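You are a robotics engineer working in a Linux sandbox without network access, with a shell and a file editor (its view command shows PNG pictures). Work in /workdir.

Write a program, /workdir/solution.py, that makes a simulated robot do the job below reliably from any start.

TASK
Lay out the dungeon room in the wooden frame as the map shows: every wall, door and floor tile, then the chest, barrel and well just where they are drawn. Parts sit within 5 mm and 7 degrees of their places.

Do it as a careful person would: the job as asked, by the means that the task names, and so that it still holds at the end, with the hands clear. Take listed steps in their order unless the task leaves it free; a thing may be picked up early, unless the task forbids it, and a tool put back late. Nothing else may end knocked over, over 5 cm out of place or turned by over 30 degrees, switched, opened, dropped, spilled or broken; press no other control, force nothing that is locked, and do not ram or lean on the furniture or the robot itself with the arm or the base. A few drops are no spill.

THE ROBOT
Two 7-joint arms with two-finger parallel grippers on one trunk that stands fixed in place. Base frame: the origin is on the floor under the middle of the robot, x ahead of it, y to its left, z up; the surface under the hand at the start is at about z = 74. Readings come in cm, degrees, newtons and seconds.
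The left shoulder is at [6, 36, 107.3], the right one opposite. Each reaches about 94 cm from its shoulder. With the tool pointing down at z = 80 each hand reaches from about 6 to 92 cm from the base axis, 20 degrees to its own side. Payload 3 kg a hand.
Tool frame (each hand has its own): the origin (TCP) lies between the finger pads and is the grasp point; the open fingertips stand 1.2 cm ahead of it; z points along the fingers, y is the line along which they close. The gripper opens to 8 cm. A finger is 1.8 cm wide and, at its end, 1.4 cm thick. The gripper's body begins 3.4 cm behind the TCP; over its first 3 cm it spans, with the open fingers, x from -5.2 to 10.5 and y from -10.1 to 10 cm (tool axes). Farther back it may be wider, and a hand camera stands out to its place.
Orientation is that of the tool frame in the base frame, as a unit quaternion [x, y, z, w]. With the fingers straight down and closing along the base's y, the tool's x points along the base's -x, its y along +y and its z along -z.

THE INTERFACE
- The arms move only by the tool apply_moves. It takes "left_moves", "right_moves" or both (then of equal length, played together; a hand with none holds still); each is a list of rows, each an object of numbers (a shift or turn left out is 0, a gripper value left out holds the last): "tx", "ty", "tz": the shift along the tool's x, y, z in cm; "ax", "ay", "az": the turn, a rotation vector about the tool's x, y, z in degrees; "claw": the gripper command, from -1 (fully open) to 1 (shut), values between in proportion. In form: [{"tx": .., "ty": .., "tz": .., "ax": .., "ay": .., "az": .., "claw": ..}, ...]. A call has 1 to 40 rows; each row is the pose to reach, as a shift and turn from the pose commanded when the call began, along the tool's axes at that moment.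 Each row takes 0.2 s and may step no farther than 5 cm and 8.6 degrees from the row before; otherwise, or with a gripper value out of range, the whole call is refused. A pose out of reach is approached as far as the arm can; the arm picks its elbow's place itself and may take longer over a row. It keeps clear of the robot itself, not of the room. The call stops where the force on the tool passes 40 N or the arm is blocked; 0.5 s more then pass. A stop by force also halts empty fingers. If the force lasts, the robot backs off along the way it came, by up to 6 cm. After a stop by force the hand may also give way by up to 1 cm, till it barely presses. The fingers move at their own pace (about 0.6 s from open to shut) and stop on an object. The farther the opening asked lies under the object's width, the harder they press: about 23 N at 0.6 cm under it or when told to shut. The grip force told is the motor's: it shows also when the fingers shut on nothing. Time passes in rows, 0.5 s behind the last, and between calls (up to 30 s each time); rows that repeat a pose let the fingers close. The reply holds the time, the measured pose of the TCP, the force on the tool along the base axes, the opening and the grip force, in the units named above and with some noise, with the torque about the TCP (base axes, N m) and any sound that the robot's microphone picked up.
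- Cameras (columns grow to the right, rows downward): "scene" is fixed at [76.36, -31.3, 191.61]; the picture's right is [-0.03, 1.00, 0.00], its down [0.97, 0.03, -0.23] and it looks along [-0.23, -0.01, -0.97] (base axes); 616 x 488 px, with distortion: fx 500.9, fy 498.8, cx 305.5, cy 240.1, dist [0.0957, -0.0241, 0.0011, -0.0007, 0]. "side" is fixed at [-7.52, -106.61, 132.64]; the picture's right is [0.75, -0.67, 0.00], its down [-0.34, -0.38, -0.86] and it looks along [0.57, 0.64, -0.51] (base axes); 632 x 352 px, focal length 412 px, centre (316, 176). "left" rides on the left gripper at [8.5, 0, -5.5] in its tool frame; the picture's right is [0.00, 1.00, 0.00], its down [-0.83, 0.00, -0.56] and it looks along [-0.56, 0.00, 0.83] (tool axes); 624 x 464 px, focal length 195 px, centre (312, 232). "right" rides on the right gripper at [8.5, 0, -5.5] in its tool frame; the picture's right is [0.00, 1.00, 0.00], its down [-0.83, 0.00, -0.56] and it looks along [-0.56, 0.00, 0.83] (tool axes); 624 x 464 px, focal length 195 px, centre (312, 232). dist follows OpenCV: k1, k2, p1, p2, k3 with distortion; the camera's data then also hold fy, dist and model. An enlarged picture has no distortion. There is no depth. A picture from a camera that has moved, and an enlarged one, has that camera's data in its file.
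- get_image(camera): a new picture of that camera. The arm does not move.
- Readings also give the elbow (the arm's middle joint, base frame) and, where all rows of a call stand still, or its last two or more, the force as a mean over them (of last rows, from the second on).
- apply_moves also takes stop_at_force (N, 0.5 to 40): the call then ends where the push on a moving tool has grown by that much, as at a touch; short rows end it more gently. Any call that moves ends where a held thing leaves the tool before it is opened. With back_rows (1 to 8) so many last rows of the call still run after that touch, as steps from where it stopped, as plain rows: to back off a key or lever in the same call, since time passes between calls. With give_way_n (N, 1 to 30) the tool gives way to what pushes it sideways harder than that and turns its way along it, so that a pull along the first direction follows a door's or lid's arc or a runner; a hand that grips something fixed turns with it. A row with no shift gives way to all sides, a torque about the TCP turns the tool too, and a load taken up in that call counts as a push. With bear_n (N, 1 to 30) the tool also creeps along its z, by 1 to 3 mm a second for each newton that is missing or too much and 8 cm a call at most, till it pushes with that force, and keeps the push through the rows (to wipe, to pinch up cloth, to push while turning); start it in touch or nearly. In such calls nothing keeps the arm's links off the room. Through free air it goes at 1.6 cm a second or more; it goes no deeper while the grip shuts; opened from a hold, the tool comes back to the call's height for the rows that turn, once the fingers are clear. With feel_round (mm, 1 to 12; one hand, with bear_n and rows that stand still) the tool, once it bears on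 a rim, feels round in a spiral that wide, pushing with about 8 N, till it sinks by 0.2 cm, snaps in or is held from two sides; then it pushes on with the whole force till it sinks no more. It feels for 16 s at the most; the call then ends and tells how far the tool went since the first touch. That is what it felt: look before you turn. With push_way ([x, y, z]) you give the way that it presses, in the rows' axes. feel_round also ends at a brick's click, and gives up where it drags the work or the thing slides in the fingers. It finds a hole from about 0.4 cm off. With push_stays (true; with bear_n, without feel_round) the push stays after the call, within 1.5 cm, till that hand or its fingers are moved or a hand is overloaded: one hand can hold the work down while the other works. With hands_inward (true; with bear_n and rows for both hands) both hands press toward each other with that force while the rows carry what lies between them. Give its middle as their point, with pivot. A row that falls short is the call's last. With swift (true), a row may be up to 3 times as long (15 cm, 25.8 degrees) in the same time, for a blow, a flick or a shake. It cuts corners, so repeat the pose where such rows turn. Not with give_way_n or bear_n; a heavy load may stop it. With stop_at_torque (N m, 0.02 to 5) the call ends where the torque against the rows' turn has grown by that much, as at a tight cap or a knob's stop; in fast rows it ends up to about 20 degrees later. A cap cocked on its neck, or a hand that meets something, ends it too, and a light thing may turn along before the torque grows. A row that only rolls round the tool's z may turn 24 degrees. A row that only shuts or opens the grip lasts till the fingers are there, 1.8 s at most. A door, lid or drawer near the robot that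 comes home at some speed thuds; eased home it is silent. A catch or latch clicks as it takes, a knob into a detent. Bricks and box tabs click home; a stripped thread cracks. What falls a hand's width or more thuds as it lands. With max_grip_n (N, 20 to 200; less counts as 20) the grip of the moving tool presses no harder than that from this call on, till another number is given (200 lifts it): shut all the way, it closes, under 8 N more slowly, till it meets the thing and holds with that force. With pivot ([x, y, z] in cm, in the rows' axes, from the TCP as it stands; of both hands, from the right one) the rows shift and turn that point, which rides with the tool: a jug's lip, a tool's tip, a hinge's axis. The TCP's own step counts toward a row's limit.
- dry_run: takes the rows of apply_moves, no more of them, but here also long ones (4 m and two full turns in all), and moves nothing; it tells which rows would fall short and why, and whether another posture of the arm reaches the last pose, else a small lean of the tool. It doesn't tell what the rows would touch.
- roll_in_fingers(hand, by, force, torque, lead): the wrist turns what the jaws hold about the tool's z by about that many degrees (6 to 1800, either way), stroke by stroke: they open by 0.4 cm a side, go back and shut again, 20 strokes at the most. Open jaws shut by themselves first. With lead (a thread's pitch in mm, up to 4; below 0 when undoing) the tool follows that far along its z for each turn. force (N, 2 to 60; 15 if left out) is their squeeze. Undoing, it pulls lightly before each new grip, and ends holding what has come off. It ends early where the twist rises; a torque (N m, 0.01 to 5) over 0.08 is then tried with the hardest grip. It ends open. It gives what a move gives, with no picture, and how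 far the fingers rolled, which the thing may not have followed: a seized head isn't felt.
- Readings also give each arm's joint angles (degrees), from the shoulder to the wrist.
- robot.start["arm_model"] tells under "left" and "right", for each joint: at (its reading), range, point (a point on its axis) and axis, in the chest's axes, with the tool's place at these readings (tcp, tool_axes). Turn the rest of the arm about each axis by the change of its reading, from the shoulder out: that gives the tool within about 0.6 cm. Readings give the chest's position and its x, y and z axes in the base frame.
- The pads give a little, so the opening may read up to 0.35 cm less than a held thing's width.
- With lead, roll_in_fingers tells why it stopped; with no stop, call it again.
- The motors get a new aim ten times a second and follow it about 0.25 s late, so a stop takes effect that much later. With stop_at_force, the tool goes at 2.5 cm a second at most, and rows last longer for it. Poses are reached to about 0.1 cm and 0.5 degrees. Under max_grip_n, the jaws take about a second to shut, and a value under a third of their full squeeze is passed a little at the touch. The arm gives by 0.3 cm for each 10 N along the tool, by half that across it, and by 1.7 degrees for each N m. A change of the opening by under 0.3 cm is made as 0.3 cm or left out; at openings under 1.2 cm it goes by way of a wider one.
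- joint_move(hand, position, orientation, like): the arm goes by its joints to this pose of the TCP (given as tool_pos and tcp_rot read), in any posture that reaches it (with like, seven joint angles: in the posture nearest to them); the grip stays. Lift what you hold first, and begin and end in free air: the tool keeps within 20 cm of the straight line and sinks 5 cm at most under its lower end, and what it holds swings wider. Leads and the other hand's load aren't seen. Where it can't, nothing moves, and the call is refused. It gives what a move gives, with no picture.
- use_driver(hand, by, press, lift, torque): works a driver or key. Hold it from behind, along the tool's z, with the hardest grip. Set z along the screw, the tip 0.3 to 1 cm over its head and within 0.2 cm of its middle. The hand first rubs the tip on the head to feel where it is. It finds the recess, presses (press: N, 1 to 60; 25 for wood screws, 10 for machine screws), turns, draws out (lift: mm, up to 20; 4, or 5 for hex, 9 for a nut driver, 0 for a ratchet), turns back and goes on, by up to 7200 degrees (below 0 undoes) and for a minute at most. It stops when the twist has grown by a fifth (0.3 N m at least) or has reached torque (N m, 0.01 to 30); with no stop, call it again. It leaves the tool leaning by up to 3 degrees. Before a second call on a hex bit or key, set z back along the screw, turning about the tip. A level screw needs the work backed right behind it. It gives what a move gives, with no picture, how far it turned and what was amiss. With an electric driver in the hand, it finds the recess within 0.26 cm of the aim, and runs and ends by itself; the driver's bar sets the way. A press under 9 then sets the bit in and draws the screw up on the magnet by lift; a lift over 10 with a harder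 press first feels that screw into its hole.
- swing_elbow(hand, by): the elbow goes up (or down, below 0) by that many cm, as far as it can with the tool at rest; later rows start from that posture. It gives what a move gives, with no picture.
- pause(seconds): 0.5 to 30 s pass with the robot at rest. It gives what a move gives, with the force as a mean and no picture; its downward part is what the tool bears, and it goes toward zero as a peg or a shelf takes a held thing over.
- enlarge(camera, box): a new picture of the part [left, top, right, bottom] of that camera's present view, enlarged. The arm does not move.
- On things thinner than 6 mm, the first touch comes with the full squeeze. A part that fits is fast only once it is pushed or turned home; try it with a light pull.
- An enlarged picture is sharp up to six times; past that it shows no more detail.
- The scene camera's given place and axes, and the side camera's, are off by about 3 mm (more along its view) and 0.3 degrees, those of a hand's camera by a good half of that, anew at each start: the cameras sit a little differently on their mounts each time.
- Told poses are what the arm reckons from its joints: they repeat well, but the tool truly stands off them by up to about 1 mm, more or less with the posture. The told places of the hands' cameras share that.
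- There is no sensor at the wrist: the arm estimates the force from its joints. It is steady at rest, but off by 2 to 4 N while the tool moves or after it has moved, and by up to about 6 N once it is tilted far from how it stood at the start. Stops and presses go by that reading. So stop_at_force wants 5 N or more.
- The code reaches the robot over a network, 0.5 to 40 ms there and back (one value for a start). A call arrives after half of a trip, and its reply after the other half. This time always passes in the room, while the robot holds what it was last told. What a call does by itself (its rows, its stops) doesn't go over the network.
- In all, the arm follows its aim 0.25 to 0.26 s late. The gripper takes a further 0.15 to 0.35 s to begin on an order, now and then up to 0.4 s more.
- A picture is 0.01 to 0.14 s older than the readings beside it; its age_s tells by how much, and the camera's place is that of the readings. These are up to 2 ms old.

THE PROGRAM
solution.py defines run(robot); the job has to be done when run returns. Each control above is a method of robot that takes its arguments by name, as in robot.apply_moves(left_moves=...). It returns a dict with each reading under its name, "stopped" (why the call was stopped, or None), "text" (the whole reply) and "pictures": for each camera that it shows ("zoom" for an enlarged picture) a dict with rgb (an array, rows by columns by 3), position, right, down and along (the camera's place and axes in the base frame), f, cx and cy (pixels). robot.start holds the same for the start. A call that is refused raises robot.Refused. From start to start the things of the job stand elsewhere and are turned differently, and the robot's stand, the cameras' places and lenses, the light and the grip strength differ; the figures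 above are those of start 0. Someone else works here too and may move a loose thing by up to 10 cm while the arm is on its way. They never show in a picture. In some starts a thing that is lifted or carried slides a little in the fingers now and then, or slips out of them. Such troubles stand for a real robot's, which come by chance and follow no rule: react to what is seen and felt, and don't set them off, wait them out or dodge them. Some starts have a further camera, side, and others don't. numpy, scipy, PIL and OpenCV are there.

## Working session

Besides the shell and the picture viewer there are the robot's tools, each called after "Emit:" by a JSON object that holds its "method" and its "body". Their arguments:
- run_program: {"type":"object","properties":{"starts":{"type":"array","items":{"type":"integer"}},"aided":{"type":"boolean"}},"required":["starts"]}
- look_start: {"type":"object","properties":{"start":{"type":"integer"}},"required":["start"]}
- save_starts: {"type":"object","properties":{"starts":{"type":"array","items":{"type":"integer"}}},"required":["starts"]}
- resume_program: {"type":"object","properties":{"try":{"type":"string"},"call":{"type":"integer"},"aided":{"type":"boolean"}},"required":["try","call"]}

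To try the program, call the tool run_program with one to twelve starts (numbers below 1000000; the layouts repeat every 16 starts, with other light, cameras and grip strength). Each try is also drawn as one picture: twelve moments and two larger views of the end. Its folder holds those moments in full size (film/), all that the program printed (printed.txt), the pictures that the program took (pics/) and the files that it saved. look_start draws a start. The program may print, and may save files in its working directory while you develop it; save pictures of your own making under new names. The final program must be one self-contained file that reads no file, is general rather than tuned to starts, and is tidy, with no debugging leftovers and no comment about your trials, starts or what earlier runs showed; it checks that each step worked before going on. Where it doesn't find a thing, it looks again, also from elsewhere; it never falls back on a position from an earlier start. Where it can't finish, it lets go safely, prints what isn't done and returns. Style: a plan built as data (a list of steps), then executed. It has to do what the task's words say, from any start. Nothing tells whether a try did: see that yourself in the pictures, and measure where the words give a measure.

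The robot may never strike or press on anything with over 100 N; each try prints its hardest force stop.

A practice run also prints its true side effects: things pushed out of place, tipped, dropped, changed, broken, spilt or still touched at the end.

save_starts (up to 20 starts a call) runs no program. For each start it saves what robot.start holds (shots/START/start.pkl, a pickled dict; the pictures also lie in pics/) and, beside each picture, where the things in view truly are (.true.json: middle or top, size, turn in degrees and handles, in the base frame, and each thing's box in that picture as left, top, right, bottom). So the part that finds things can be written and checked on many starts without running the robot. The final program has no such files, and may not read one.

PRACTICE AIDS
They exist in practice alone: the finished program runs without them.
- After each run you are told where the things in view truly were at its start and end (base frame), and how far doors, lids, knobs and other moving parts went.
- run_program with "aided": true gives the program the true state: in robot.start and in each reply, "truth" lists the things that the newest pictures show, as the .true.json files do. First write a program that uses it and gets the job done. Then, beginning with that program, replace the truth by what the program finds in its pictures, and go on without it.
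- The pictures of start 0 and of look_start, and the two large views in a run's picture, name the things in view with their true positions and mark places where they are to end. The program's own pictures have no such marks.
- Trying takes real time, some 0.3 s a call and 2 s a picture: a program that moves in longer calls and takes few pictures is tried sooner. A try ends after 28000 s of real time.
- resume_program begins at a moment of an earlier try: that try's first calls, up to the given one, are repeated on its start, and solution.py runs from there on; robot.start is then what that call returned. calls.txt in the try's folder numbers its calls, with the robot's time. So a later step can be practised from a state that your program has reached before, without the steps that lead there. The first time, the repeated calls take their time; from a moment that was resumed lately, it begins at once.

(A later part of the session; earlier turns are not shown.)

```bash
cd /workdir && cat src/f_sight.py src/g_skin.py src/g_stereo.py
```

```text
# ---------------------------------------------------------------------------- finding pieces

def outline(view, piece):
    """Points of the piece, in its own axes, on the outline of its picture, with outward normals."""
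    points, normals = [], []
    for solid in piece.form.solids:
        pixels = view.project(carried(piece.pose, solid))
        ring = cv2.convexHull(pixels.astype(np.float32), returnPoints=False).ravel()
        start, end = solid[ring], solid[np.roll(ring, -1)]
        run = pixels[np.roll(ring, -1)] - pixels[ring]
        counts = np.ceil(length(end - start) / 0.25).astype(int)
        edge = np.repeat(np.arange(len(ring)), counts)
        part = (np.arange(len(edge)) - (np.cumsum(counts) - counts)[edge] + 0.5) / counts[edge]
        points.append(start[edge] + part[:, None] * (end - start)[edge])
        normals.append(unit(run[edge, ::-1] * (1, -1)))
    points, normals = np.vstack(points), np.vstack(normals)
    beyond = view.project(carried(piece.pose, points)) + 2.0 * normals
    free = sample(view.cover(piece.solids).astype(np.float32), beyond, 1.0) < 0.3
    return points[free], normals[free]


def match_outline(view, piece, usable, reach):
    """The piece's outline where the mat should lie behind it, and how far off the true edge is."""
    points, normals = outline(view, piece)
    pixels = view.project(carried(piece.pose, points))
    behind = (sample(usable, pixels + 3 * normals) > 0.99) & (sample(usable, pixels) > 0.99)
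    points, pixels, normals = points[behind], pixels[behind], normals[behind]
    steps, values = view.across(view.solid, pixels, normals, reach * view.scale(piece.place) + 1)
    inner, outer = values[:, :-1], values[:, 1:]
    crossing = (inner >= 0.5) & (outer < 0.5)
    offsets = np.where(crossing, steps[:-1] + (inner - 0.5) / (inner - outer + 1e-6) / 2, np.inf)
    offsets = offsets[np.arange(len(offsets)), np.abs(offsets).argmin(1)]
    return points, pixels, normals, offsets


def fit_piece(piece, views, reaches):
    """Slide the piece till its outline fits the views, which are given as (view, usable mask).

    Returns the share of the outline that then lies on a true edge.
    """
    def moved(values):
        return about(start[:3, 3], upright(*values[:2], yaw=values[2])) @ start

    def misfit(values):
        pose = moved(values)
        return np.concatenate([values / (16, 16, 160)] + [
            ((view.project(carried(pose, points)) - pixels) * normals).sum(1) * 10 / scale
            for view, scale, points, pixels, normals in matches])

    start, values = piece.pose, np.zeros(3)
    for reach in reaches:
        matches, total = [], 0
        for view, usable in views:
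            points, pixels, normals, offsets = match_outline(view, piece, usable, reach)
            found = np.isfinite(offsets)
            total += len(found)
            edges = pixels[found] + offsets[found, None] * normals[found]
            matches.append((view, view.scale(piece.place), points[found], edges, normals[found]))
        values = least_squares(misfit, values, loss="cauchy", f_scale=3 * reach, max_nfev=8).x
        piece.pose = moved(values)
    return (np.abs(misfit(values)[len(values):]) < 1.5).sum() / max(total, 12)


class Hull:
    """The space over the mat that no view shows to be empty, as depth below its surface."""

    STEP, LEVEL = 0.4, 0.5

    def __init__(self, views, low, high, table):
        self.low, self.table = np.array(low), table
        axes = [np.arange(start, end, self.STEP) for start, end in zip(low, high)]
        points = lattice(*axes, table + self.LEVEL * np.arange(15)).astype(np.float32)
        depth, support = np.full(len(points), 0.25, np.float32), np.zeros(len(points))
        for view, known in views:
            empty = ((view.solid < 0.5) & (known > 0)).astype(np.uint8)
            empty = cv2.morphologyEx(empty, cv2.MORPH_OPEN, disc(1))
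            inside = (cv2.distanceTransform(1 - empty, cv2.DIST_L2, 3)
                      - cv2.distanceTransform(empty, cv2.DIST_L2, 3))
            pixels = view.project(points)
            reach = np.maximum(view.depth(points), 1.0) / view.focal
            depth = np.minimum(depth, sample(inside, pixels, 1e3) * reach)
            support += sample(known, pixels) > 0.5
        shape = (len(axes[0]), len(axes[1]), -1)
        self.depth = np.where(support >= 1, np.maximum(depth, -1), -0.15).reshape(shape)
        self.support = support.reshape(shape)

    def fits(self, form):
        """Poses in which the form stands within the hull."""
        inner = (self.depth[..., 1] > 0.1) & (self.support[..., 1] >= 2)
        cells = np.argwhere(cv2.dilate(inner.astype(np.uint8), disc(2)))
        period = form.period or 1
        yaws = np.arange(0, period, 7.5)
        scores = []
        for yaw in yaws:
            probes = carried(upright(yaw=yaw), form.probes) / (self.STEP, self.STEP, self.LEVEL)
            x, y, z = np.round(probes).astype(int).T
            values = self.depth[np.clip(cells[:, :1] + x, 0, len(self.depth) - 1),
                                np.clip(cells[:, 1:] + y, 0, self.depth.shape[1] - 1), z]
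            scores.append((values + 2 * np.minimum(values, 0)).mean(1))
        scores = np.array(scores).reshape(len(yaws), len(cells))
        while scores.size and scores.max() > 0.0:
            turn, cell = np.unravel_index(scores.argmax(), scores.shape)
            yield upright(*(self.low + cells[cell] * self.STEP), self.table, yaws[turn])
            alike = np.abs(wrapped(yaws - yaws[turn], period)) <= 45
            scores[np.ix_(alike, length(cells - cells[cell]) * self.STEP < 2.4)] = -1


def explained(piece, views, taken):
    """The area in the views that the piece accounts for, less what speaks against it."""
    area = 0.0
    for (view, known), mask in zip(views, taken):
        inside = (view.cover(piece.solids) > 0) & (known > 0)
        area += np.minimum(view.evidence[inside], 1 - mask[inside]).sum() / view.scale(piece.place) ** 2
    return area


def is_like(piece, other):
    turn = wrapped(yaw_of(piece.pose) - yaw_of(other.pose), piece.form.period or 1)
    return piece.form is other.form and abs(turn) < 20


def recognise(views, hull):
    """The pieces that best account for what is not mat in the views. Their kinds are left open."""
    def seen(piece):
        return [index for index, (view, _) in enumerate(views) if view.shows(piece.place)]

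    def worth(piece):
        some = seen(piece)
        area = explained(piece, [views[k] for k in some], [taken[k] for k in some])
        return area / max(len(some), 2)

    taken = [np.zeros(view.solid.shape, np.uint8) for view, _ in views]
    found = []
    for forms, least in (((FLAT, STRAIGHT, CORNER), 8.0), ((CHEST, BARREL, WELL), 1.0)):
        guesses = [Body(form, pose) for form in forms for pose in hull.fits(form)]
        guesses = [guess for guess in guesses if worth(guess) > 0]
        for guess in guesses:
            fit_piece(guess, [views[k] for k in seen(guess)], (0.5, 0.25))
        while guesses:
            worths = [worth(guess) for guess in guesses]
            best = guesses[np.argmax(worths)]
            if max(worths) < least:
                break
            found.append(best)
            apart = [best.gap_to(carried(guess.pose, guess.form.probes)) > -0.2 for guess in guesses]
            rivals = [value for guess, value, free in zip(guesses, worths, apart)
                      if not free and not is_like(guess, best)]
            lead = (max(worths) - max(rivals, default=-np.inf)) * len(seen(best))
            best.doubtful = lead < least / 2 or len(seen(best)) < 2
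            for (view, _), mask in zip(views, taken):
                mask |= cv2.dilate(view.cover(best.solids), disc(1))
            guesses = [guess for guess, value, free in zip(guesses, worths, apart)
                       if free and value >= least]
    return found


def telltales(form):
    """Faces that show a grate or a door, as (normal, points on that, points on the stones by it)."""
    if form is FLAT:
        middle, border = spaced(-1.3, 1.3, 0.2), lattice(spaced(-2, 2, 0.2), (-2.15, 2.15), [PAVING])
        return [(UP, lattice(middle, middle, [0.8]), np.vstack([border, border[:, [1, 0, 2]]]))]
    faces = []
    for turn, free_end in ((0, 1), (90, -1))[:len(form.blocks) - 1]:
        wall = upright(yaw=turn)
        for side in (-1, 1):
            jambs = [2.1 * free_end] if form is CORNER and side < 0 else [-2.05, 2.05]
            leaf = lattice(spaced(-0.6, 0.6, 0.2), [WALL_MIDDLE + 0.3 * side], spaced(2, 3.6, 0.2))
            stones = lattice(jambs, [WALL_MIDDLE + 0.54 * side], spaced(1.5, 5.5, 0.2))
            faces.append((side * wall[:3, 1], carried(wall, leaf), carried(wall, stones)))
    return faces


def kind_of(piece, views, others):
    """Which kind a piece of that form is, or None if the views do not show it."""
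    plain, *marked = [kind for kind, form in FORMS.items() if form is piece.form]
    if not marked:
        return plain
    weight = darkness = 0.0
    for view in views:
        distance = length(piece.place - view.place)
        nearer = [other for other in others if length(other.place - view.place) < distance]
        free = view.clear * (1 - view.cover(joined(other.solids for other in nearer)))
        for normal, *patches in telltales(piece.form):
            inner, outer = (carried(piece.pose, patch) for patch in patches)
            facing = unit(view.place - inner.mean(0)) @ piece.pose[:3, :3] @ normal
            if facing > 0.25 and sample(free, view.project(np.vstack([inner, outer]))).min() > 0.9:
                shades = [np.median(sample(view.logs[0], view.project(p))) for p in (inner, outer)]
                weight += facing * view.scale(piece.place)
                darkness += facing * view.scale(piece.place) * (shades[1] - shades[0])
    if weight < 4 or abs(darkness / weight - 0.47) < 0.13:
        return None
    return marked[0] if darkness / weight > 0.47 else plain


# ---------------------------------------------------------------------------- following a piece

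def first_hits(piece, origin, rays):
    """Where rays from one point first meet the piece, in its own axes; nan where they miss."""
    origin, rays = carried(inverse(piece.pose), origin), rays @ piece.pose[:3, :3]
    nearest = np.full(len(rays), np.nan)
    for planes in piece.form.planes:
        slopes = rays @ planes[:, :3].T
        reach = -(planes[:, :3] @ origin + planes[:, 3]) / np.where(slopes == 0, 1e-9, slopes)
        entry = np.where(slopes < 0, reach, -np.inf).max(1)
        leave = np.where(slopes >= 0, reach, np.inf).min(1)
        nearest = np.fmin(nearest, np.where(entry < leave, entry, np.nan))
    return origin + nearest[:, None] * rays


class Skin:
    """The look of a piece, from a picture in which its pose is known, to find it again by."""

    COARSE, FINE = 0.14, 0.05       # the sizes of the detail that is compared
    ALIKE = 0.2
    # The motions to try, in the hand's axes, and which part of them seldom happens.
    IN_FINGERS = lattice(spaced(-1.4, 1.4, 0.2), [0], spaced(-0.8, 1.8, 0.2),
                         [0], spaced(-30, 30, 3), [0]), 0
    LET_GO = lattice(spaced(-0.6, 0.6, 0.2), spaced(-0.6, 0.6, 0.2), spaced(-0.4, 0.8, 0.4),
                     [0], [0], spaced(-8, 8, 4)), 2

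    def __init__(self, view, piece):
        self.scale = view.scale(piece.place)
        mask = cv2.erode(view.cover(piece.solids), disc(0.08 * self.scale)) * view.clear
        pixels = np.argwhere(mask > 0)[:, ::-1].astype(float)
        pixels = np.random.default_rng(0).permutation(pixels)[:2500]
        points = first_hits(piece, view.place, view.rays(pixels))
        looks = [sample(self.features(view, piece, size), pixels) for size in (self.COARSE, self.FINE)]
        valid = np.isfinite(np.hstack([points, *looks])).all(1)
        self.points = points[valid]
        self.looks = {self.COARSE: looks[0][valid], self.FINE: looks[1][valid]}

    @staticmethod
    def features(view, piece, size):
        """Local contrast and colour, which change little with the light; nan behind the hand."""
        red, green, blue = view.logs
        sigma = size * view.scale(piece.place)
        grey = (red + green + blue) / 3
        layers = [grey - blurred(grey, 2.5 * sigma + 3), 0.6 * (red - green), 0.6 * (blue - green)]
        features = blurred(np.dstack(layers), sigma)
        features[view.clear == 0] = np.nan
        return features

    def find(self, view, piece, motions, seldom):
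        """The piece's pose among these motions in the hand's axes, and how alike it looks there."""
        def posed(motion):
            return view.hand @ shifted(*motion[:3], motion[3:]) @ inverse(view.hand) @ piece.pose

        def errors(poses, size, count):
            points = np.array([carried(pose, self.points[:count]) for pose in poses])
            return sample(features[size], view.project(points), np.nan) - self.looks[size][:count]

        def unlikeness(poses, size, count):
            squares = np.minimum((errors(poses, size, count) ** 2).sum(-1) / spreads[size], 3.0)
            return np.nan_to_num(squares, nan=1.2).mean(-1)

        def refined(motion, free):
            steps = np.diag([0.03, 0.03, 0.03, 0.5, 0.5, 0.5])[free]
            for size, count in [(self.COARSE, 800)] * 6 + [(self.FINE, 2500)] * 6:
                probes = np.vstack([np.zeros(6), steps, -steps])
                here, *around = errors([posed(motion + probe) for probe in probes], size, count)
                slopes = np.subtract(*np.split(np.array(around), 2)) / 2
                valid = np.isfinite(slopes.sum(0) + here).all(-1)
                weights = 1 / np.sqrt(1 + 4 * (here[valid] ** 2).sum(-1, keepdims=True) / spreads[size])
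                slopes = (slopes[:, valid] * weights).reshape(len(steps), -1)
                normal = slopes @ slopes.T
                change = np.linalg.solve(normal + (1e-3 * normal.trace() + 1e-9) * np.eye(len(steps)),
                                         slopes @ (here[valid] * weights).ravel())
                motion = motion - np.clip(change, -6, 6) @ steps
            return motion

        spreads = {size: looks[:, 0].var() + 1e-3 for size, looks in self.looks.items()}
        features = {size: self.features(view, piece, size) for size in self.looks}
        rough = unlikeness([posed(motion) for motion in motions], self.COARSE, 300)
        free, usual = np.ptp(motions, axis=0) > 0, np.abs(motions[:, seldom]) < 1e-6
        found = [refined(motion, free & (np.arange(6) != seldom))
                 for motion in (np.zeros(6), motions[usual][rough[usual].argmin()])]
        found += [refined(motion, free) for motion in motions[np.argsort(rough)[:2]]]
        scores = unlikeness([posed(motion) for motion in found], self.FINE, 2500)
        best = np.argmin(scores + [0.01 * length(motion[:3]) + 0.25 * min(abs(motion[seldom]), 0.4)
                                   for motion in found])
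        return posed(found[best]), 1 - scores[best] / 1.5


# ---------------------------------------------------------------------------- finding a lost piece

def grain(view):
    """The picture's fine texture at an even contrast; nan behind the hand."""
    grey = view.logs.mean(0)
    detail = grey - blurred(grey, 3.0)
    return np.where(view.clear > 0, detail / np.sqrt(blurred(detail ** 2, 3.0) + 0.02 ** 2), np.nan)


def heights_seen(views, table):
    """For each pixel of the first view, the height at which the others show the same; else nan."""
    first, *others = views
    grains = [grain(view) for view in views]
    quad = np.float32(lattice((0, first.size[0]), (0, first.size[1] / 2)))
    levels = table + np.arange(-0.45, 9.5, 0.15)
    costs = []
    for level in levels:
        unlike = []
        for view, texture in zip(others, grains[1:]):
            warp = cv2.getPerspectiveTransform(quad, np.float32(view.project(first.on_level(quad, level))))
            warped = cv2.warpPerspective(texture, warp, tuple(first.size.tolist()), borderValue=np.nan,
                                         flags=cv2.INTER_LINEAR | cv2.WARP_INVERSE_MAP)
            unlike.append(blurred(np.fmin((warped - grains[0]) ** 2, 2.0), 2.2)[::2, ::2])
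        costs.append(sum(unlike) - np.max(unlike, axis=0))       # one view may be blocked
    costs = np.array(costs)
    best = costs[1:-1].argmin(0) + 1
    below, least, above = (np.take_along_axis(costs, best[None] + k, 0)[0] for k in (-1, 0, 1))
    rival = np.where(np.abs(np.arange(len(levels))[:, None, None] - best) > 4, costs, np.inf).min(0)
    heights = levels[best] + 0.075 * (below - above) / np.maximum(below - 2 * least + above, 1e-6)
    sure = (least < 0.6) & (least < 0.62 * rival - 0.02) & (least <= np.minimum(below, above))
    return np.where(sure, heights, np.nan).astype(np.float32)


FACING = 0.6     # points are matched to faces that are near them and turned to the camera


@lru_cache
def face_tree(form):
    points, normals = form.faces
    return KDTree(np.hstack([points, FACING * normals]))


class Relief:
    """What sets of pictures from nearby places show: points on things, and free space before them."""

    def __init__(self, table):
        self.table, self.views, self.heights = table, [], []
        self.points, self.sights = np.empty((0, 3)), np.empty((0, 3))

    def add(self, views):
        view, heights = views[0], heights_seen(views, self.table)
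        heights[((view.evidence < 0) & (view.clear > 0))[::2, ::2]] = self.table
        self.views.append(view)
        self.heights.append(heights)
        high = (heights > self.table + 0.35).astype(np.uint8)
        pixels = np.argwhere(high & (cv2.boxFilter(high, -1, (3, 3), normalize=False) > 4))
        points = view.on_level(2.0 * pixels[:, ::-1], heights[tuple(pixels.T)][:, None])
        points = np.vstack([self.points, points[length(points - view.place) < 38]])
        sights = np.vstack([self.sights, unit(view.place - points[len(self.points):])])
        keep = np.unique(np.round(points / GRAIN), axis=0, return_index=True)[1]
        self.points, self.sights = points[keep], sights[keep]

    def heaps(self, size, bodies, place, count):
        """The densest heaps of points near the place that lie on none of the bodies."""
        free = length((self.points - place)[:, :2]) < 24
        for body in bodies:
            free &= body.gaps_to(self.points) > (1.5 if body.form is MAP else 0.35)
        free = np.flatnonzero(free)
        for _ in range(count):
            if len(free) < 20:
                break
            points = self.points[free]
            crowds = KDTree(points).query_ball_point(points[::3], 1.5, return_length=True)
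            middle = points[3 * crowds.argmax()]
            for _ in range(3):
                inside = length((points - middle)[:, :2]) < size
                middle = np.percentile(points[inside], (3, 97), axis=0).mean(0)
            yield free[inside]
            free = free[~inside]

    def seen_through(self, body):
        """How many points of the body's surface lie where the views show free space."""
        points, normals = body.form.faces
        points = carried(body.pose, points - 0.35 * normals)
        through = [sample(heights, view.project(points) / 2, np.nan) < points[:, 2] - 0.45
                   for view, heights in zip(self.views, self.heights)]
        return np.any(through, axis=0).sum()

    def contradicts(self, body):
        return self.seen_through(body) > 0.08 * len(body.form.faces[0])

    def aligned(self, body, chosen, reaches):
        """The body moved so that its surface lies on the chosen points."""
        points, normals = body.form.faces
        tree, pose = face_tree(body.form), body.pose
        for reach in reaches:
            local = carried(inverse(pose), self.points[chosen])
            nearest = tree.query(np.hstack([local, FACING * self.sights[chosen] @ pose[:3, :3]]))[1]
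            offsets = local - points[nearest]
            weights = 1 / (1 + (length(offsets) / reach) ** 2)
            rows, sides = [], []
            for weight, normal in [(1.0, normals[nearest])] + [(0.25, axis) for axis in np.eye(3)]:
                normal = weight * weights[:, None] * normal
                rows.append(np.hstack([normal, np.cross(local, normal)]))
                sides.append((offsets * normal).sum(1))
            step = np.linalg.lstsq(np.vstack(rows), np.concatenate(sides), rcond=1e-3)[0]
            pose = pose @ shifted(*step[:3], np.degrees(step[3:]))
        return Body(body.form, pose, body.kind)

    def merit(self, body, chosen, others):
        """The number of chosen points that the body accounts for, less what speaks against it."""
        fits = np.exp(-(body.form.gaps(carried(inverse(body.pose), self.points[chosen])) / 0.2) ** 2)
        inner = carried(body.pose, body.form.probes)
        sunk = (inner[:, 2] < self.table) | np.any([other.gaps_to(inner) < 0 for other in others], 0)
        return fits.sum() - self.seen_through(body) - sunk.mean() * len(body.form.faces[0])

    def guesses(self, piece, others, place):
        """Poses, any way up, in which the piece accounts for a heap; each with that heap."""
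        rough = []
        for heap in self.heaps(0.8 * piece.form.reach + 0.7, others, place, 3):
            low, high = np.percentile(self.points[heap], (3, 97), axis=0)
            for rest, yaw in itertools.product(piece.form.rests, range(0, 360, 30)):
                guess = Body(piece.form, upright(yaw=yaw) @ rest, piece.kind)
                shift = (low + high - guess.edges.min(0) - guess.edges.max(0)) / 2
                guess.pose = shifted(*shift[:2], high[2] - guess.edges[:, 2].max()) @ guess.pose
                guess = self.aligned(guess, heap[::len(heap) // 200 + 1], (2, 2, 1, 1, 0.5, 0.5))
                rough.append((self.merit(guess, heap, others), guess, heap))
        return [(self.aligned(guess, heap, [0.5] * 4 + [0.25] * 8), heap)
                for _, guess, heap in sorted(rough, key=first_item)[-12:]]

    def right_way_up(self, piece):
        """The piece's pose, turned over if it is much alike at both ends and the colours say so."""
        if piece.form not in (FLAT, WELL, BARREL):
            return piece.pose
        top, votes = piece.form.bounds[1, 2], 0.1 * piece.pose[2, 2]
        for view, (z, side) in itertools.product(self.views, ((top - 0.1, 1), (0.0, -1))):
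            patch = carried(piece.pose, lattice(spaced(-0.4, 0.4, 0.2), spaced(-0.4, 0.4, 0.2), [z]))
            pixels = view.project(patch)
            facing = side * unit(view.place - patch[0]) @ piece.pose[:3, 2]
            if piece.form is not BARREL and facing > 0.3 and sample(view.clear, pixels).min() > 0.9:
                warmth = np.median(sample(view.logs[0] - view.logs[2], pixels))
                water_or_stone = warmth < (-0.45 if piece.form is WELL else 0.3)
                votes += side * facing * (1 if water_or_stone else -1)
        return piece.pose if votes > 0 else piece.pose @ about((0, 0, top / 2), shifted(turn=(180, 0, 0)))
```

```bash
cd /workdir && cat src/h_scene.py src/i_moves.py src/j_plan.py
```

```text
# ---------------------------------------------------------------------------- the scene

class Scene:
    """What stands where, and what the hand would touch there."""

    def __init__(self, frame, board):
        self.frame, self.board = Body(FRAME, frame, "frame"), Body(MAP, board, "map")
        self.loose, self.laid, self.lost = [], [], []

    @property
    def table(self):
        return self.frame.place[2] - FRAME_FLOOR

    @property
    def bodies(self):
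        return [self.frame, self.board, *self.laid, *self.loose]

    def in_frame(self, place):
        return self.frame.pose @ upright(*place)

    def on_mat(self, piece):
        return abs(piece.bottom - self.table) < 0.02 and any(
            rest[2, :3] @ piece.pose[2, :3] > 0.9999 for rest in piece.form.rests)

    def astray(self):
        """The loose pieces that do not stand upright on the mat."""
        return [piece for piece in self.loose if tilt_of(piece.pose) > 1 or not self.on_mat(piece)]

    def lose(self, piece):
        """Note that the piece is somewhere about its pose, but no longer known to be there."""
        for pieces in (self.loose, self.laid, self.lost):
            if piece in pieces:
                pieces.remove(piece)
        if piece.kind:
            self.lost.append(piece)

    def known(self, view, others=()):
        """1 where the view would show the mat if no loose piece but the others lay there."""
        bodies = [self.frame, self.board, *self.laid, *others]
        hidden = cv2.dilate(view.cover(joined(body.solids for body in bodies)), disc(2))
        return view.clear * view.over_mat * (1 - hidden)

    def recognise(self, views):
        """Find the pieces that stand on the mat anew."""
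        astray = self.astray()
        masked = [(view, self.known(view, astray)) for view in views]
        found = recognise(masked, Hull(masked, MAT_LOW, MAT_HIGH, self.table))
        self.loose, self.lost = astray + found, []
        for piece in found:
            showing = [view for view in views if view.shows(piece.place)]
            piece.match = self.fit(piece, showing, (0.25, 0.15))
            piece.kind = kind_of(piece, showing, self.besides(piece) + self.laid + [self.board])

    def settled(self, piece):
        """The piece's pose, put exactly on the mat if it very nearly rests there."""
        pose = piece.pose
        if not piece.form.period:
            pose = pose @ upright(yaw=np.degrees(np.arctan2(-pose[2, 0], pose[2, 1])))
        rest = max(piece.form.rests, key=lambda rest: rest[2, :3] @ pose[2, :3])
        level = Body(piece.form, upright(yaw=yaw_of(pose @ inverse(rest))) @ rest)
        level.pose = shifted(*(piece.middle - level.middle)[:2], self.table - level.bottom) @ level.pose
        fits = (tilt_of(pose @ inverse(rest)) < (7 if piece.kind not in PROPS else 20)
                and abs(level.middle[2] - piece.middle[2]) < 0.35
                and self.frame.gap_to(carried(level.pose, piece.form.probes)) > 0)
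        return level.pose if fits else pose

    def best_guess(self, piece, relief, place):
        """How well the relief near the place shows a lost piece, and in which pose."""
        views = [(view, self.known(view, self.loose)) for view in relief.views]
        blank = [np.zeros(view.solid.shape, np.uint8) for view in relief.views]
        merits = [(-np.inf, None)]
        for guess, heap in relief.guesses(piece, self.bodies, place):
            guess.pose = self.settled(guess)
            if self.on_mat(guess):
                fit_piece(guess, views, (0.4, 0.2))
            merits.append((relief.merit(guess, heap, self.bodies) - 0.06 * len(piece.form.faces[0])
                           + explained(guess, views, blank) / GRAIN ** 2 / len(views), guess))
        return max(merits, key=first_item)

    def revise(self, relief, place):
        """Give up the poses that the relief contradicts, and find the lost pieces in it."""
        for piece in self.laid + self.loose:
            if length(piece.place - place) < 20 and relief.contradicts(piece):
                self.lose(piece)
        while self.lost:
            merit, guess, piece = max(((*self.best_guess(piece, relief, place), piece)
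                                       for piece in self.lost), key=first_item)
            if merit < 0:
                break
            piece.pose, piece.inspected = relief.right_way_up(guess), True
            if tilt_of(piece.pose) < 1:
                piece.kind = kind_of(piece, relief.views, self.bodies[1:]) or piece.kind
            self.lost.remove(piece)
            self.loose.append(piece)

    def besides(self, piece):
        return [other for other in self.loose if other is not piece]

    def fit(self, piece, views, reaches):
        usable = [(view, self.known(view, self.besides(piece))) for view in views]
        return fit_piece(piece, usable, reaches)

    def surprise(self, view, place):
        """A spot near the place where the view does not show what is thought to be there, or None."""
        scale = view.scale(place)
        expected = view.cover(joined(piece.solids for piece in self.loose))
        extra = (view.solid > 0.5) & (cv2.dilate(expected, disc(0.5 * scale)) == 0)
        missing = (view.solid < 0.5) & (cv2.erode(expected, disc(0.4 * scale)) > 0)
        wrong = np.uint8((extra | missing) & (self.known(view) > 0))
        for blob in blobs(cv2.morphologyEx(wrong, cv2.MORPH_OPEN, disc(0.2 * scale)), 20):
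            spot = view.on_level(np.argwhere(blob).mean(0)[::-1], self.table + 1)
            if length(spot - place) < 20 and blob.sum() > 0.8 * view.scale(spot) ** 2:
                return spot
        return None

    def blockers(self, bodies, margin=0.0, ignore=None):
        """The loose pieces that any of the bodies touches; None if one touches something fixed.

        A positive margin asks for that much room at least; a negative one forgives that much.
        """
        def room(usual):
            return max(usual, margin) if margin > 0 else usual + margin

        fixed = [(self.board, 0.5), (self.frame, 0.1)] + [(piece, 0.2) for piece in self.laid]
        for body in bodies:
            if body.edges[:, 2].min() < self.table + room(0.12):
                return None
            if any(body.touches(other, room(usual)) for other, usual in fixed):
                return None
        return [piece for piece in self.besides(ignore)
                if any(body.touches(piece, room(0.35)) for body in bodies)]

    def free_spots(self, piece, arm):
        """Places on the mat with room for the hand around them, the best first."""
        spots = np.array([arm.around(radius, bearing, self.table) for radius, bearing
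                          in lattice(spaced(33, 70, 3), spaced(-60, 60, 4))])
        spots = spots[(spots[:, 0] > MAT_LOW[0] + 10) & (spots[:, 1] > MAT_LOW[1] + 14)
                      & (spots[:, 1] < MAT_HIGH[1] - 14)]
        bodies = [self.frame, self.board, *self.besides(piece)]
        room = np.array([min(body.gap_to(spot[None] + UP) for body in bodies) for spot in spots])
        merit = np.minimum(room, 11.0) - 0.08 * length(spots - piece.place)
        merit[(room < 5) | (length(spots - piece.place) < 5)] = -np.inf
        return spots[spread_out(spots, merit, 8, 3)]


class Terrain:
    """The height of everything on the table, as a map in which all things are a little wider."""

    LOW, HIGH, STEP, COARSE = np.array([0.0, -120.0]), np.array([114.0, 48.0]), 0.25, 6
    NEIGHBOURS = [(1, 0), (0, 1), (1, 1), (1, -1), (2, 1), (1, 2), (2, -1), (1, -2)]

    def __init__(self, bodies, floor):
        self.heights = np.full(((self.HIGH - self.LOW) / self.STEP).astype(int), floor, np.float32)
        points = np.vstack([carried(body.pose, body.form.shell) for body in bodies])
        np.maximum.at(self.heights, self.cells(points), points[:, 2].astype(np.float32))
        self.heights = cv2.dilate(self.heights, disc(0.75 / self.STEP))

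    def cells(self, points):
        cells = np.round((points[:, :2] - self.LOW) / self.STEP).astype(int)
        return tuple(np.clip(cells, 0, np.subtract(self.heights.shape, 1)).T)

    def room_under(self, points):
        return (points[:, 2] - self.heights[self.cells(points)]).min()

    def track(self, ends, level, hand_over, arm):
        """A smooth line over the table between two points, around what rises above the level.

        What travels is about a tile wide at the bottom, and a hand wide from hand_over up.
        """
        step = self.STEP * self.COARSE
        coarse = self.heights[::self.COARSE, ::self.COARSE]
        climb = np.maximum(cv2.dilate(coarse, disc(3)), cv2.dilate(coarse, disc(7)) - hand_over) - level
        places = self.LOW + step * lattice(*map(np.arange, coarse.shape))
        radii = length(places - arm.shoulder[:2])
        costs = (1 + 0.8 * np.maximum(climb.ravel(), 0) + np.maximum(np.abs(radii - 51) - 21, 0)
                 + 3 * np.maximum(MAT_LOW[0] + 8 - places[:, 0], 0))
        nodes = np.arange(coarse.size).reshape(coarse.shape)[:-2, 2:-2].ravel()
        onward = nodes + np.dot(self.NEIGHBOURS, (coarse.shape[1], 1))[:, None]
        weights = length(self.NEIGHBOURS)[:, None] * (costs[nodes] + costs[onward])
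        graph = coo_matrix((weights.ravel(), (np.tile(nodes, len(onward)), onward.ravel())),
                           (coarse.size,) * 2)
        first, last = (length(places - end[:2]).argmin() for end in ends)
        before = dijkstra(graph, False, last, return_predecessors=True)[1]
        chain = [first]
        while before[chain[-1]] >= 0:
            chain.append(before[chain[-1]])
        line = np.vstack([ends[0][:2], places[chain[1:-1]], ends[1][:2]])
        line[1:-1] = (line[:-2] + 2 * line[1:-1] + line[2:]) / 4
        return line


# ---------------------------------------------------------------------------- choosing moves

HEADROOM = 1.3              # between what travels and what it passes
BLOCKER_COST = 6.0          # of setting a piece aside, against the costs of grasps and ways


@dataclass
class Way:
    """The poses through which a piece is brought down; it is let go at the last."""
    poses: list
    cost: float = 0.0
    outward: np.ndarray = None  # for a way into the frame: away from the tiles that it meets,
    level: float = None         # and the height at which the piece comes to rest

    @property
    def precise(self):
        """Whether it needs a hand that points down and holds the piece squarely."""
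        return self.outward is not None

    def hands(self, grasp_pose):
        return [pose @ grasp_pose for pose in self.poses]


@dataclass
class Move:
    piece: Body
    grasp: Grasp
    way: Way
    blockers: list


def hand_tilt(pose):
    return 180 - tilt_of(pose)


def hands(poses, opening):
    return [Body(hand_form(round(opening, 1)), pose) for pose in poses]


class Planner:
    """Finds grasps and routes that are in reach and touch nothing."""

    def __init__(self, scene, arm):
        self.scene, self.arm = scene, arm
        self.setbacks = Counter()       # how often an approach to a piece has led to trouble

    def backed_off(self, hand):
        """The pose from which the hand looks at a piece before it comes straight in."""
        rise = max(self.scene.table + WALL_TOP + HEADROOM + 1.8 - hand[2, 3], 3.0)
        return hand @ shifted(z=-min(rise / -hand[2, 2], 10.0))

    def blockers_of_taking(self, piece, grasp):
        hand = piece.pose @ grasp.before
        if hands([hand], grasp.opening)[0].touches(piece, 0.15):
            return None
        poses = self.arm.path(hand, [self.backed_off(hand)], 3.0) + [hand, raised(hand, 2.5)]
        return self.scene.blockers(hands(poses, grasp.opening), ignore=piece)

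    def blockers_of_putting(self, piece, grasp_pose, width, way, margin=0.0):
        poses = way.hands(grasp_pose)
        if min(map(self.arm.leeway, poses)) < 5 * margin:
            return None
        poses.append(raised(poses[-1], 2.0))
        return self.scene.blockers(hands(poses, width + 2 * PLAY), margin, piece)

    def allows(self, hold, way):
        """Whether the hand, as it really holds the piece, can go down the way."""
        return self.blockers_of_putting(hold.piece, hold.hand, hold.grasp.width, way, -0.25) == []

    def strain(self, hand, most_tilt):
        """How awkward a pose is for the arm; infinite if it will not do."""
        if hand_tilt(hand) > most_tilt or (leeway := self.arm.leeway(hand)) < 0:
            return np.inf
        return hand_tilt(hand) / 10 + max(1 - leeway / 5, 0)

    def best_move(self, pieces, ways, grasps=None):
        """The easiest way to bring one of the pieces down one of the ways, or None."""
        if not ways:
            return None
        most_tilt = 24 if ways[0].precise else 62
        takings = [(length(piece.place - ways[0].poses[-1][:3, 3]) / 25 + grasp.cost
                    + self.strain(piece.pose @ grasp.before, most_tilt)
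                    + 2 * max(self.setbacks[piece, grasp.approach] - 1, 0), piece, grasp)
                   for piece in pieces for grasp in (piece.form.grasps if grasps is None else grasps)
                   if grasp.square or not ways[0].precise]
        best, least = None, np.inf
        for cost, piece, grasp in sorted(takings, key=first_item):
            if cost >= least:
                break
            hand = piece.pose @ grasp.before
            before = self.blockers_of_taking(piece, grasp)
            if before is None:
                continue
            puttings = [(cost + way.cost + self.strain(end, most_tilt)
                         + abs(self.arm.yaw(end) - self.arm.yaw(hand)) / 400, way)
                        for way in ways for end in way.hands(grasp.pose)[-1:]]
            for total, way in sorted(puttings, key=first_item):
                if total + BLOCKER_COST * len(before) >= least:
                    break
                after = self.blockers_of_putting(piece, grasp.pose, grasp.width, way)
                blockers = list(dict.fromkeys(before + (after or [])))
                total += BLOCKER_COST * len(blockers)
                if after is not None and total < least:
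                    if not self.arm.reaches(self.backed_off(hand), hand):
                        break
                    best, least = Move(piece, grasp, way, blockers), total
        return best

    def ways_aside(self, piece, landing=np.eye(4)):
        """Ways to put the piece on a free spot of the mat, upright or as the landing has it."""
        period = piece.form.period or 60 if tilt_of(landing) < 1 else 360
        return [Way([upright(*spot + rise * UP, yaw) @ landing for rise in (HEADROOM + 0.5, 0.0)],
                    rank / 2)
                for rank, spot in enumerate(self.scene.free_spots(piece, self.arm))
                for yaw in range(0, period, 30)]

    def grasps_between(self, form, poses):
        """Grasps that suit a piece in each of these poses, whichever way up it is in them."""
        grasps = []
        for (axis, zone), side, angle in itertools.product(form.zones, (-1, 1), np.arange(0, 360, 7.5)):
            closing, across = side * np.eye(3)[axis], np.eye(3)[axis - 1]
            turn = shifted(turn=angle * closing)
            turn[:3, :3] = turn[:3, :3] @ np.column_stack([across, closing, np.cross(across, closing)])
            if max(hand_tilt(pose @ turn) for pose in poses) > 60:
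                continue
            width = np.ptp(zone[:, axis])
            tips = lattice(*([span.mean()] if index == axis else spaced(span[0] - 1.2, span[1] + 1.2, 0.2)
                             for index, span in enumerate(zone.T)))
            hand = carried(turn @ shifted(z=-TIP), hand_form(round(width + 2 * PLAY, 1)).edges)
            for pose in poses:
                tips = tips[carried(pose, tips)[:, 2] + (hand @ pose[2, :3]).min() > self.scene.table + 0.17]
            pads = tips[:, None] + carried(turn, PAD)
            area = ((pads > zone[0]) & (pads < zone[1])).all(-1).sum(1) * PAD_STEP ** 2
            cost = 3 * np.maximum(1.6 - area, 0) + 0.3 * length(tips - 1.5 * turn[:3, 2] - form.middle)
            grasps += [Grasp(shifted(*tips[index]) @ turn @ shifted(z=-TIP), width, cost[index])
                       for index in spread_out(tips, np.where(area > 0.3, -cost, -np.inf), 0.9, 8)]
        return grasps

    def move_aside(self, piece):
        """The easiest move of the piece to a free spot, as near to upright as can be; or None."""
        if tilt_of(piece.pose) < 5 and (move := self.best_move([piece], self.ways_aside(piece))):
            return move
        for landing in landings(piece):
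            grasps = self.grasps_between(piece.form, [piece.pose, raised(landing, self.scene.table)])
            if grasps and (move := self.best_move([piece], self.ways_aside(piece, landing), grasps)):
                return move
        return None

    def is_free(self, pose, margin):
        return self.arm.leeway(pose) > 0 and self.scene.blockers(hands([pose], WIDE_OPEN), margin) == []

    def route(self, goal, opening, load=None):
        """The poses that lead to the goal, or None. A load goes low, and around tall things."""
        arm, scene, start = self.arm, self.scene, self.arm.pose
        terrain = Terrain(scene.bodies, scene.table + (0.0 if load else WALL_TOP))
        points, middle = hand_form(round(opening, 1)).shell, np.zeros(3)
        if load:
            held = inverse(start) @ load.pose
            points = np.vstack([points, carried(held, load.form.shell)])
            middle = carried(held, load.form.bounds.mean(0))
        bottom, end = min(((carried(pose, points)[:, 2].min(), pose) for pose in (start, goal)),
                          key=first_item)
        line = terrain.track([carried(start, middle), carried(goal, middle)], bottom - HEADROOM,
                             end[2, 3] + 3.4 - bottom, arm)
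        along = np.r_[0, np.cumsum(length(np.diff(line, axis=0)) + 1e-6)]
        steps = max(along[-1] / (2.2 if load else 4.0), length(arm.angles(goal) - arm.angles(start)) / 7.5)
        parts = spaced(0, 1, 1 / max(steps, 1))
        places = np.column_stack([np.interp(parts * along[-1], along, axis) for axis in line.T])
        poses = [shifted(*place - carried(pose, middle)[:2]) @ pose
                 for place, pose in zip(places, arm.between(start, goal, parts))]
        heights = np.array([pose[2, 3] for pose in poses])
        needed = heights + [HEADROOM - terrain.room_under(carried(pose, points)) for pose in poses]
        heights = np.maximum(heights, grey_closing(maximum_filter1d(needed, 3), 4, mode="nearest"))
        poses = [at_height(pose, z) for pose, z in zip(poses, heights)]
        if min(map(arm.leeway, poses)) < min(arm.leeway(start), arm.leeway(goal), 0) - 1.0:
            return None
        return [poses[0], *poses, poses[-1], goal]


def landings(piece):
    """How a piece may be put on the mat, the best first: upright, tipped so that it falls upright,
    on its side if it is upside down, or as it lies now."""
    form, turns = piece.form, [np.eye(4)]
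    for angle, (x, y) in itertools.product((15, 30, 45), ((1, 0), (-1, 0), (0, 1), (0, -1))):
        to_edge = ((form.bounds - form.middle) @ (x, y, 0)).max()
        if angle < np.degrees(np.arctan2(to_edge, form.middle[2])) - 13:
            turns.append(shifted(turn=(-angle * y, angle * x, 0)))
    if tilt_of(piece.pose) > 110:
        turns += [rest for rest in form.rests if abs(tilt_of(rest) - 90) < 1]
    if tilt_of(piece.pose) > 45:
        turns.append(max(form.rests, key=lambda rest: rest[2, :3] @ piece.pose[2, :3]))
    bodies = [Body(form, turn) for turn in turns]
    return [shifted(*-body.middle[:2], -body.bottom) @ body.pose for body in bodies]


# ---------------------------------------------------------------------------- the plan

PITCH = TILE - 0.02         # tiles are laid edge to edge about the middle of the frame
FINGER_ROOM = 2.2           # the last floor tile is set down this far out, then pushed home


class Step:
    patience = 10               # how often it is tried before the job is given up


@dataclass(frozen=True)
class Recover(Step):
    """Empty the hand and look closely wherever something went wrong."""
    patience = 30

    def __str__(self):
        return "recovering"


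@dataclass(frozen=True)
class Survey(Step):
    """Find the pieces on the mat."""
    patience = 4

    def __str__(self):
        return "finding the pieces"


@dataclass(frozen=True)
class Tidy(Step):
    """Stand the pieces that have fallen on the mat again."""

    def __str__(self):
        return "picking up what fell"


@dataclass(frozen=True)
class KeepInReach(Step):
    """Move a prop if the finished walls would stand in the way of taking it."""
    kind: str

    def __str__(self):
        return f"keeping the {self.kind} in reach"


@dataclass(frozen=True)
class Lay(Step):
    """Put a piece of this kind at (x, y, z, yaw) of the frame."""
    kind: str
    place: tuple
    outward: tuple = (0, 0)     # from where a tile comes up against those before it
    aside: tuple = (0.0, 0.0)   # how far off its place it is set down, to be pushed from there

    def __str__(self):
        return f"the {self.kind} at ({self.place[0]:.1f}, {self.place[1]:.1f})"


@dataclass(frozen=True)
class Push(Step):
    """Slide a floor tile home if it lies off its place."""
    lay: Lay

    def __str__(self):
        return f"pushing {self.lay} home"


@dataclass(frozen=True)
class Check(Step):
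    """Look the finished room over."""

    def __str__(self):
        return "the last check"


def tile_at(drawing, row, column, aside=(0.0, 0.0)):
    """The step that lays the tile of one cell."""
    middle = np.array([row, column]) - (CELLS - 1) / 2
    border = np.where(np.abs(middle) > CELLS / 2 - 1, np.sign(middle), 0)
    door = (row, column) in drawing.doors
    facing = np.degrees(np.arctan2(border[1], border[0]))
    if border.all():
        kind, yaw = "door corner" if door else "corner", facing - 135
    elif border.any():
        kind, yaw = "door" if door else "wall", facing - 90
    else:
        kind, yaw = "grate" if (row, column) in drawing.grates else "flagstone", 0.0
    return Lay(kind, (*middle * PITCH, 0.0, yaw), tuple(np.sign(middle)), aside)


def build_plan(drawing):
    """Floor first, while the fingers still fit beside it; then sides, corners and props."""
    floor = [(2, 2), (2, 1), (1, 2), (1, 1, (0.0, -FINGER_ROOM))]
    sides = [(3, 1), (3, 2), (2, 0), (1, 0), (2, 3), (1, 3), (0, 1), (0, 2)]
    corner_cells = [(3, 0), (3, 3), (0, 0), (0, 3)]
    return [Recover(), Survey(), Tidy(),
            *joined((lay, Push(lay)) for lay in (tile_at(drawing, *cell) for cell in floor)),
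            *(KeepInReach(kind) for kind in PROPS),
            *(tile_at(drawing, *cell) for cell in sides + corner_cells),
            *(Lay(kind, (x, y, PAVING, yaw)) for kind in PROPS for x, y, yaw in [drawing.props[kind]]),
            Check()]


def ways_in(step, scene):
    """The ways to bring a piece into the frame: from outside, low, and against its neighbours."""
    def out(pose, offset):
        return shifted(*scene.frame.pose[:3, :2] @ offset) @ pose

    def tipped(pose, rise, angle):
        return raised(pose, rise) @ about((0, -HALF, 0), shifted(turn=(angle, 0, 0)))

    form, outward = FORMS[step.kind], np.array(step.outward, float)
    offsets = [(2.0, 2.0), (0.45, 2.0), (2.0, 0.45)] if form in (STRAIGHT, CORNER) else []
    ways = []
    for turn in range(0, 360, form.period or 90):
        place = out(scene.in_frame(step.place), step.aside) @ upright(yaw=turn)
        if form is STRAIGHT:
            # Tipped inward, its floor meets the tiles inside while its wall still clears the rim.
            ends = [(tipped(place, 0.5, max(angle, 5)), tipped(place, 0, angle), angle / 4)
                    for angle in (0, 2.5, 5, 8)]
        else:
            ends = [(raised(place, RIM + 0.3 if form is CORNER else 0.35), place, 0.0)]
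        for (low, last, cost), offset in itertools.product(
                ends, offsets + [(0.45, 0.45), (0.45, 0.0), (0.0, 0.45), (0.0, 0.0)]):
            far = out(at_height(low, place[2, 3] + RIM + HEADROOM + 0.1), outward * offset)
            near = out(low, outward * np.minimum(offset, 0.45))
            inner = carried(near, form.probes + 0.3 * np.sign(form.probes) * (1, 1, 0))
            if all(piece.gap_to(inner) > -0.12 for piece in scene.laid):
                ways.append(Way([far, near, low, last], cost + (4 - sum(offset)) / 5 + 2 * offset.count(0),
                                out(np.eye(4), outward)[:3, 3], place[2, 3]))
    return ways
```

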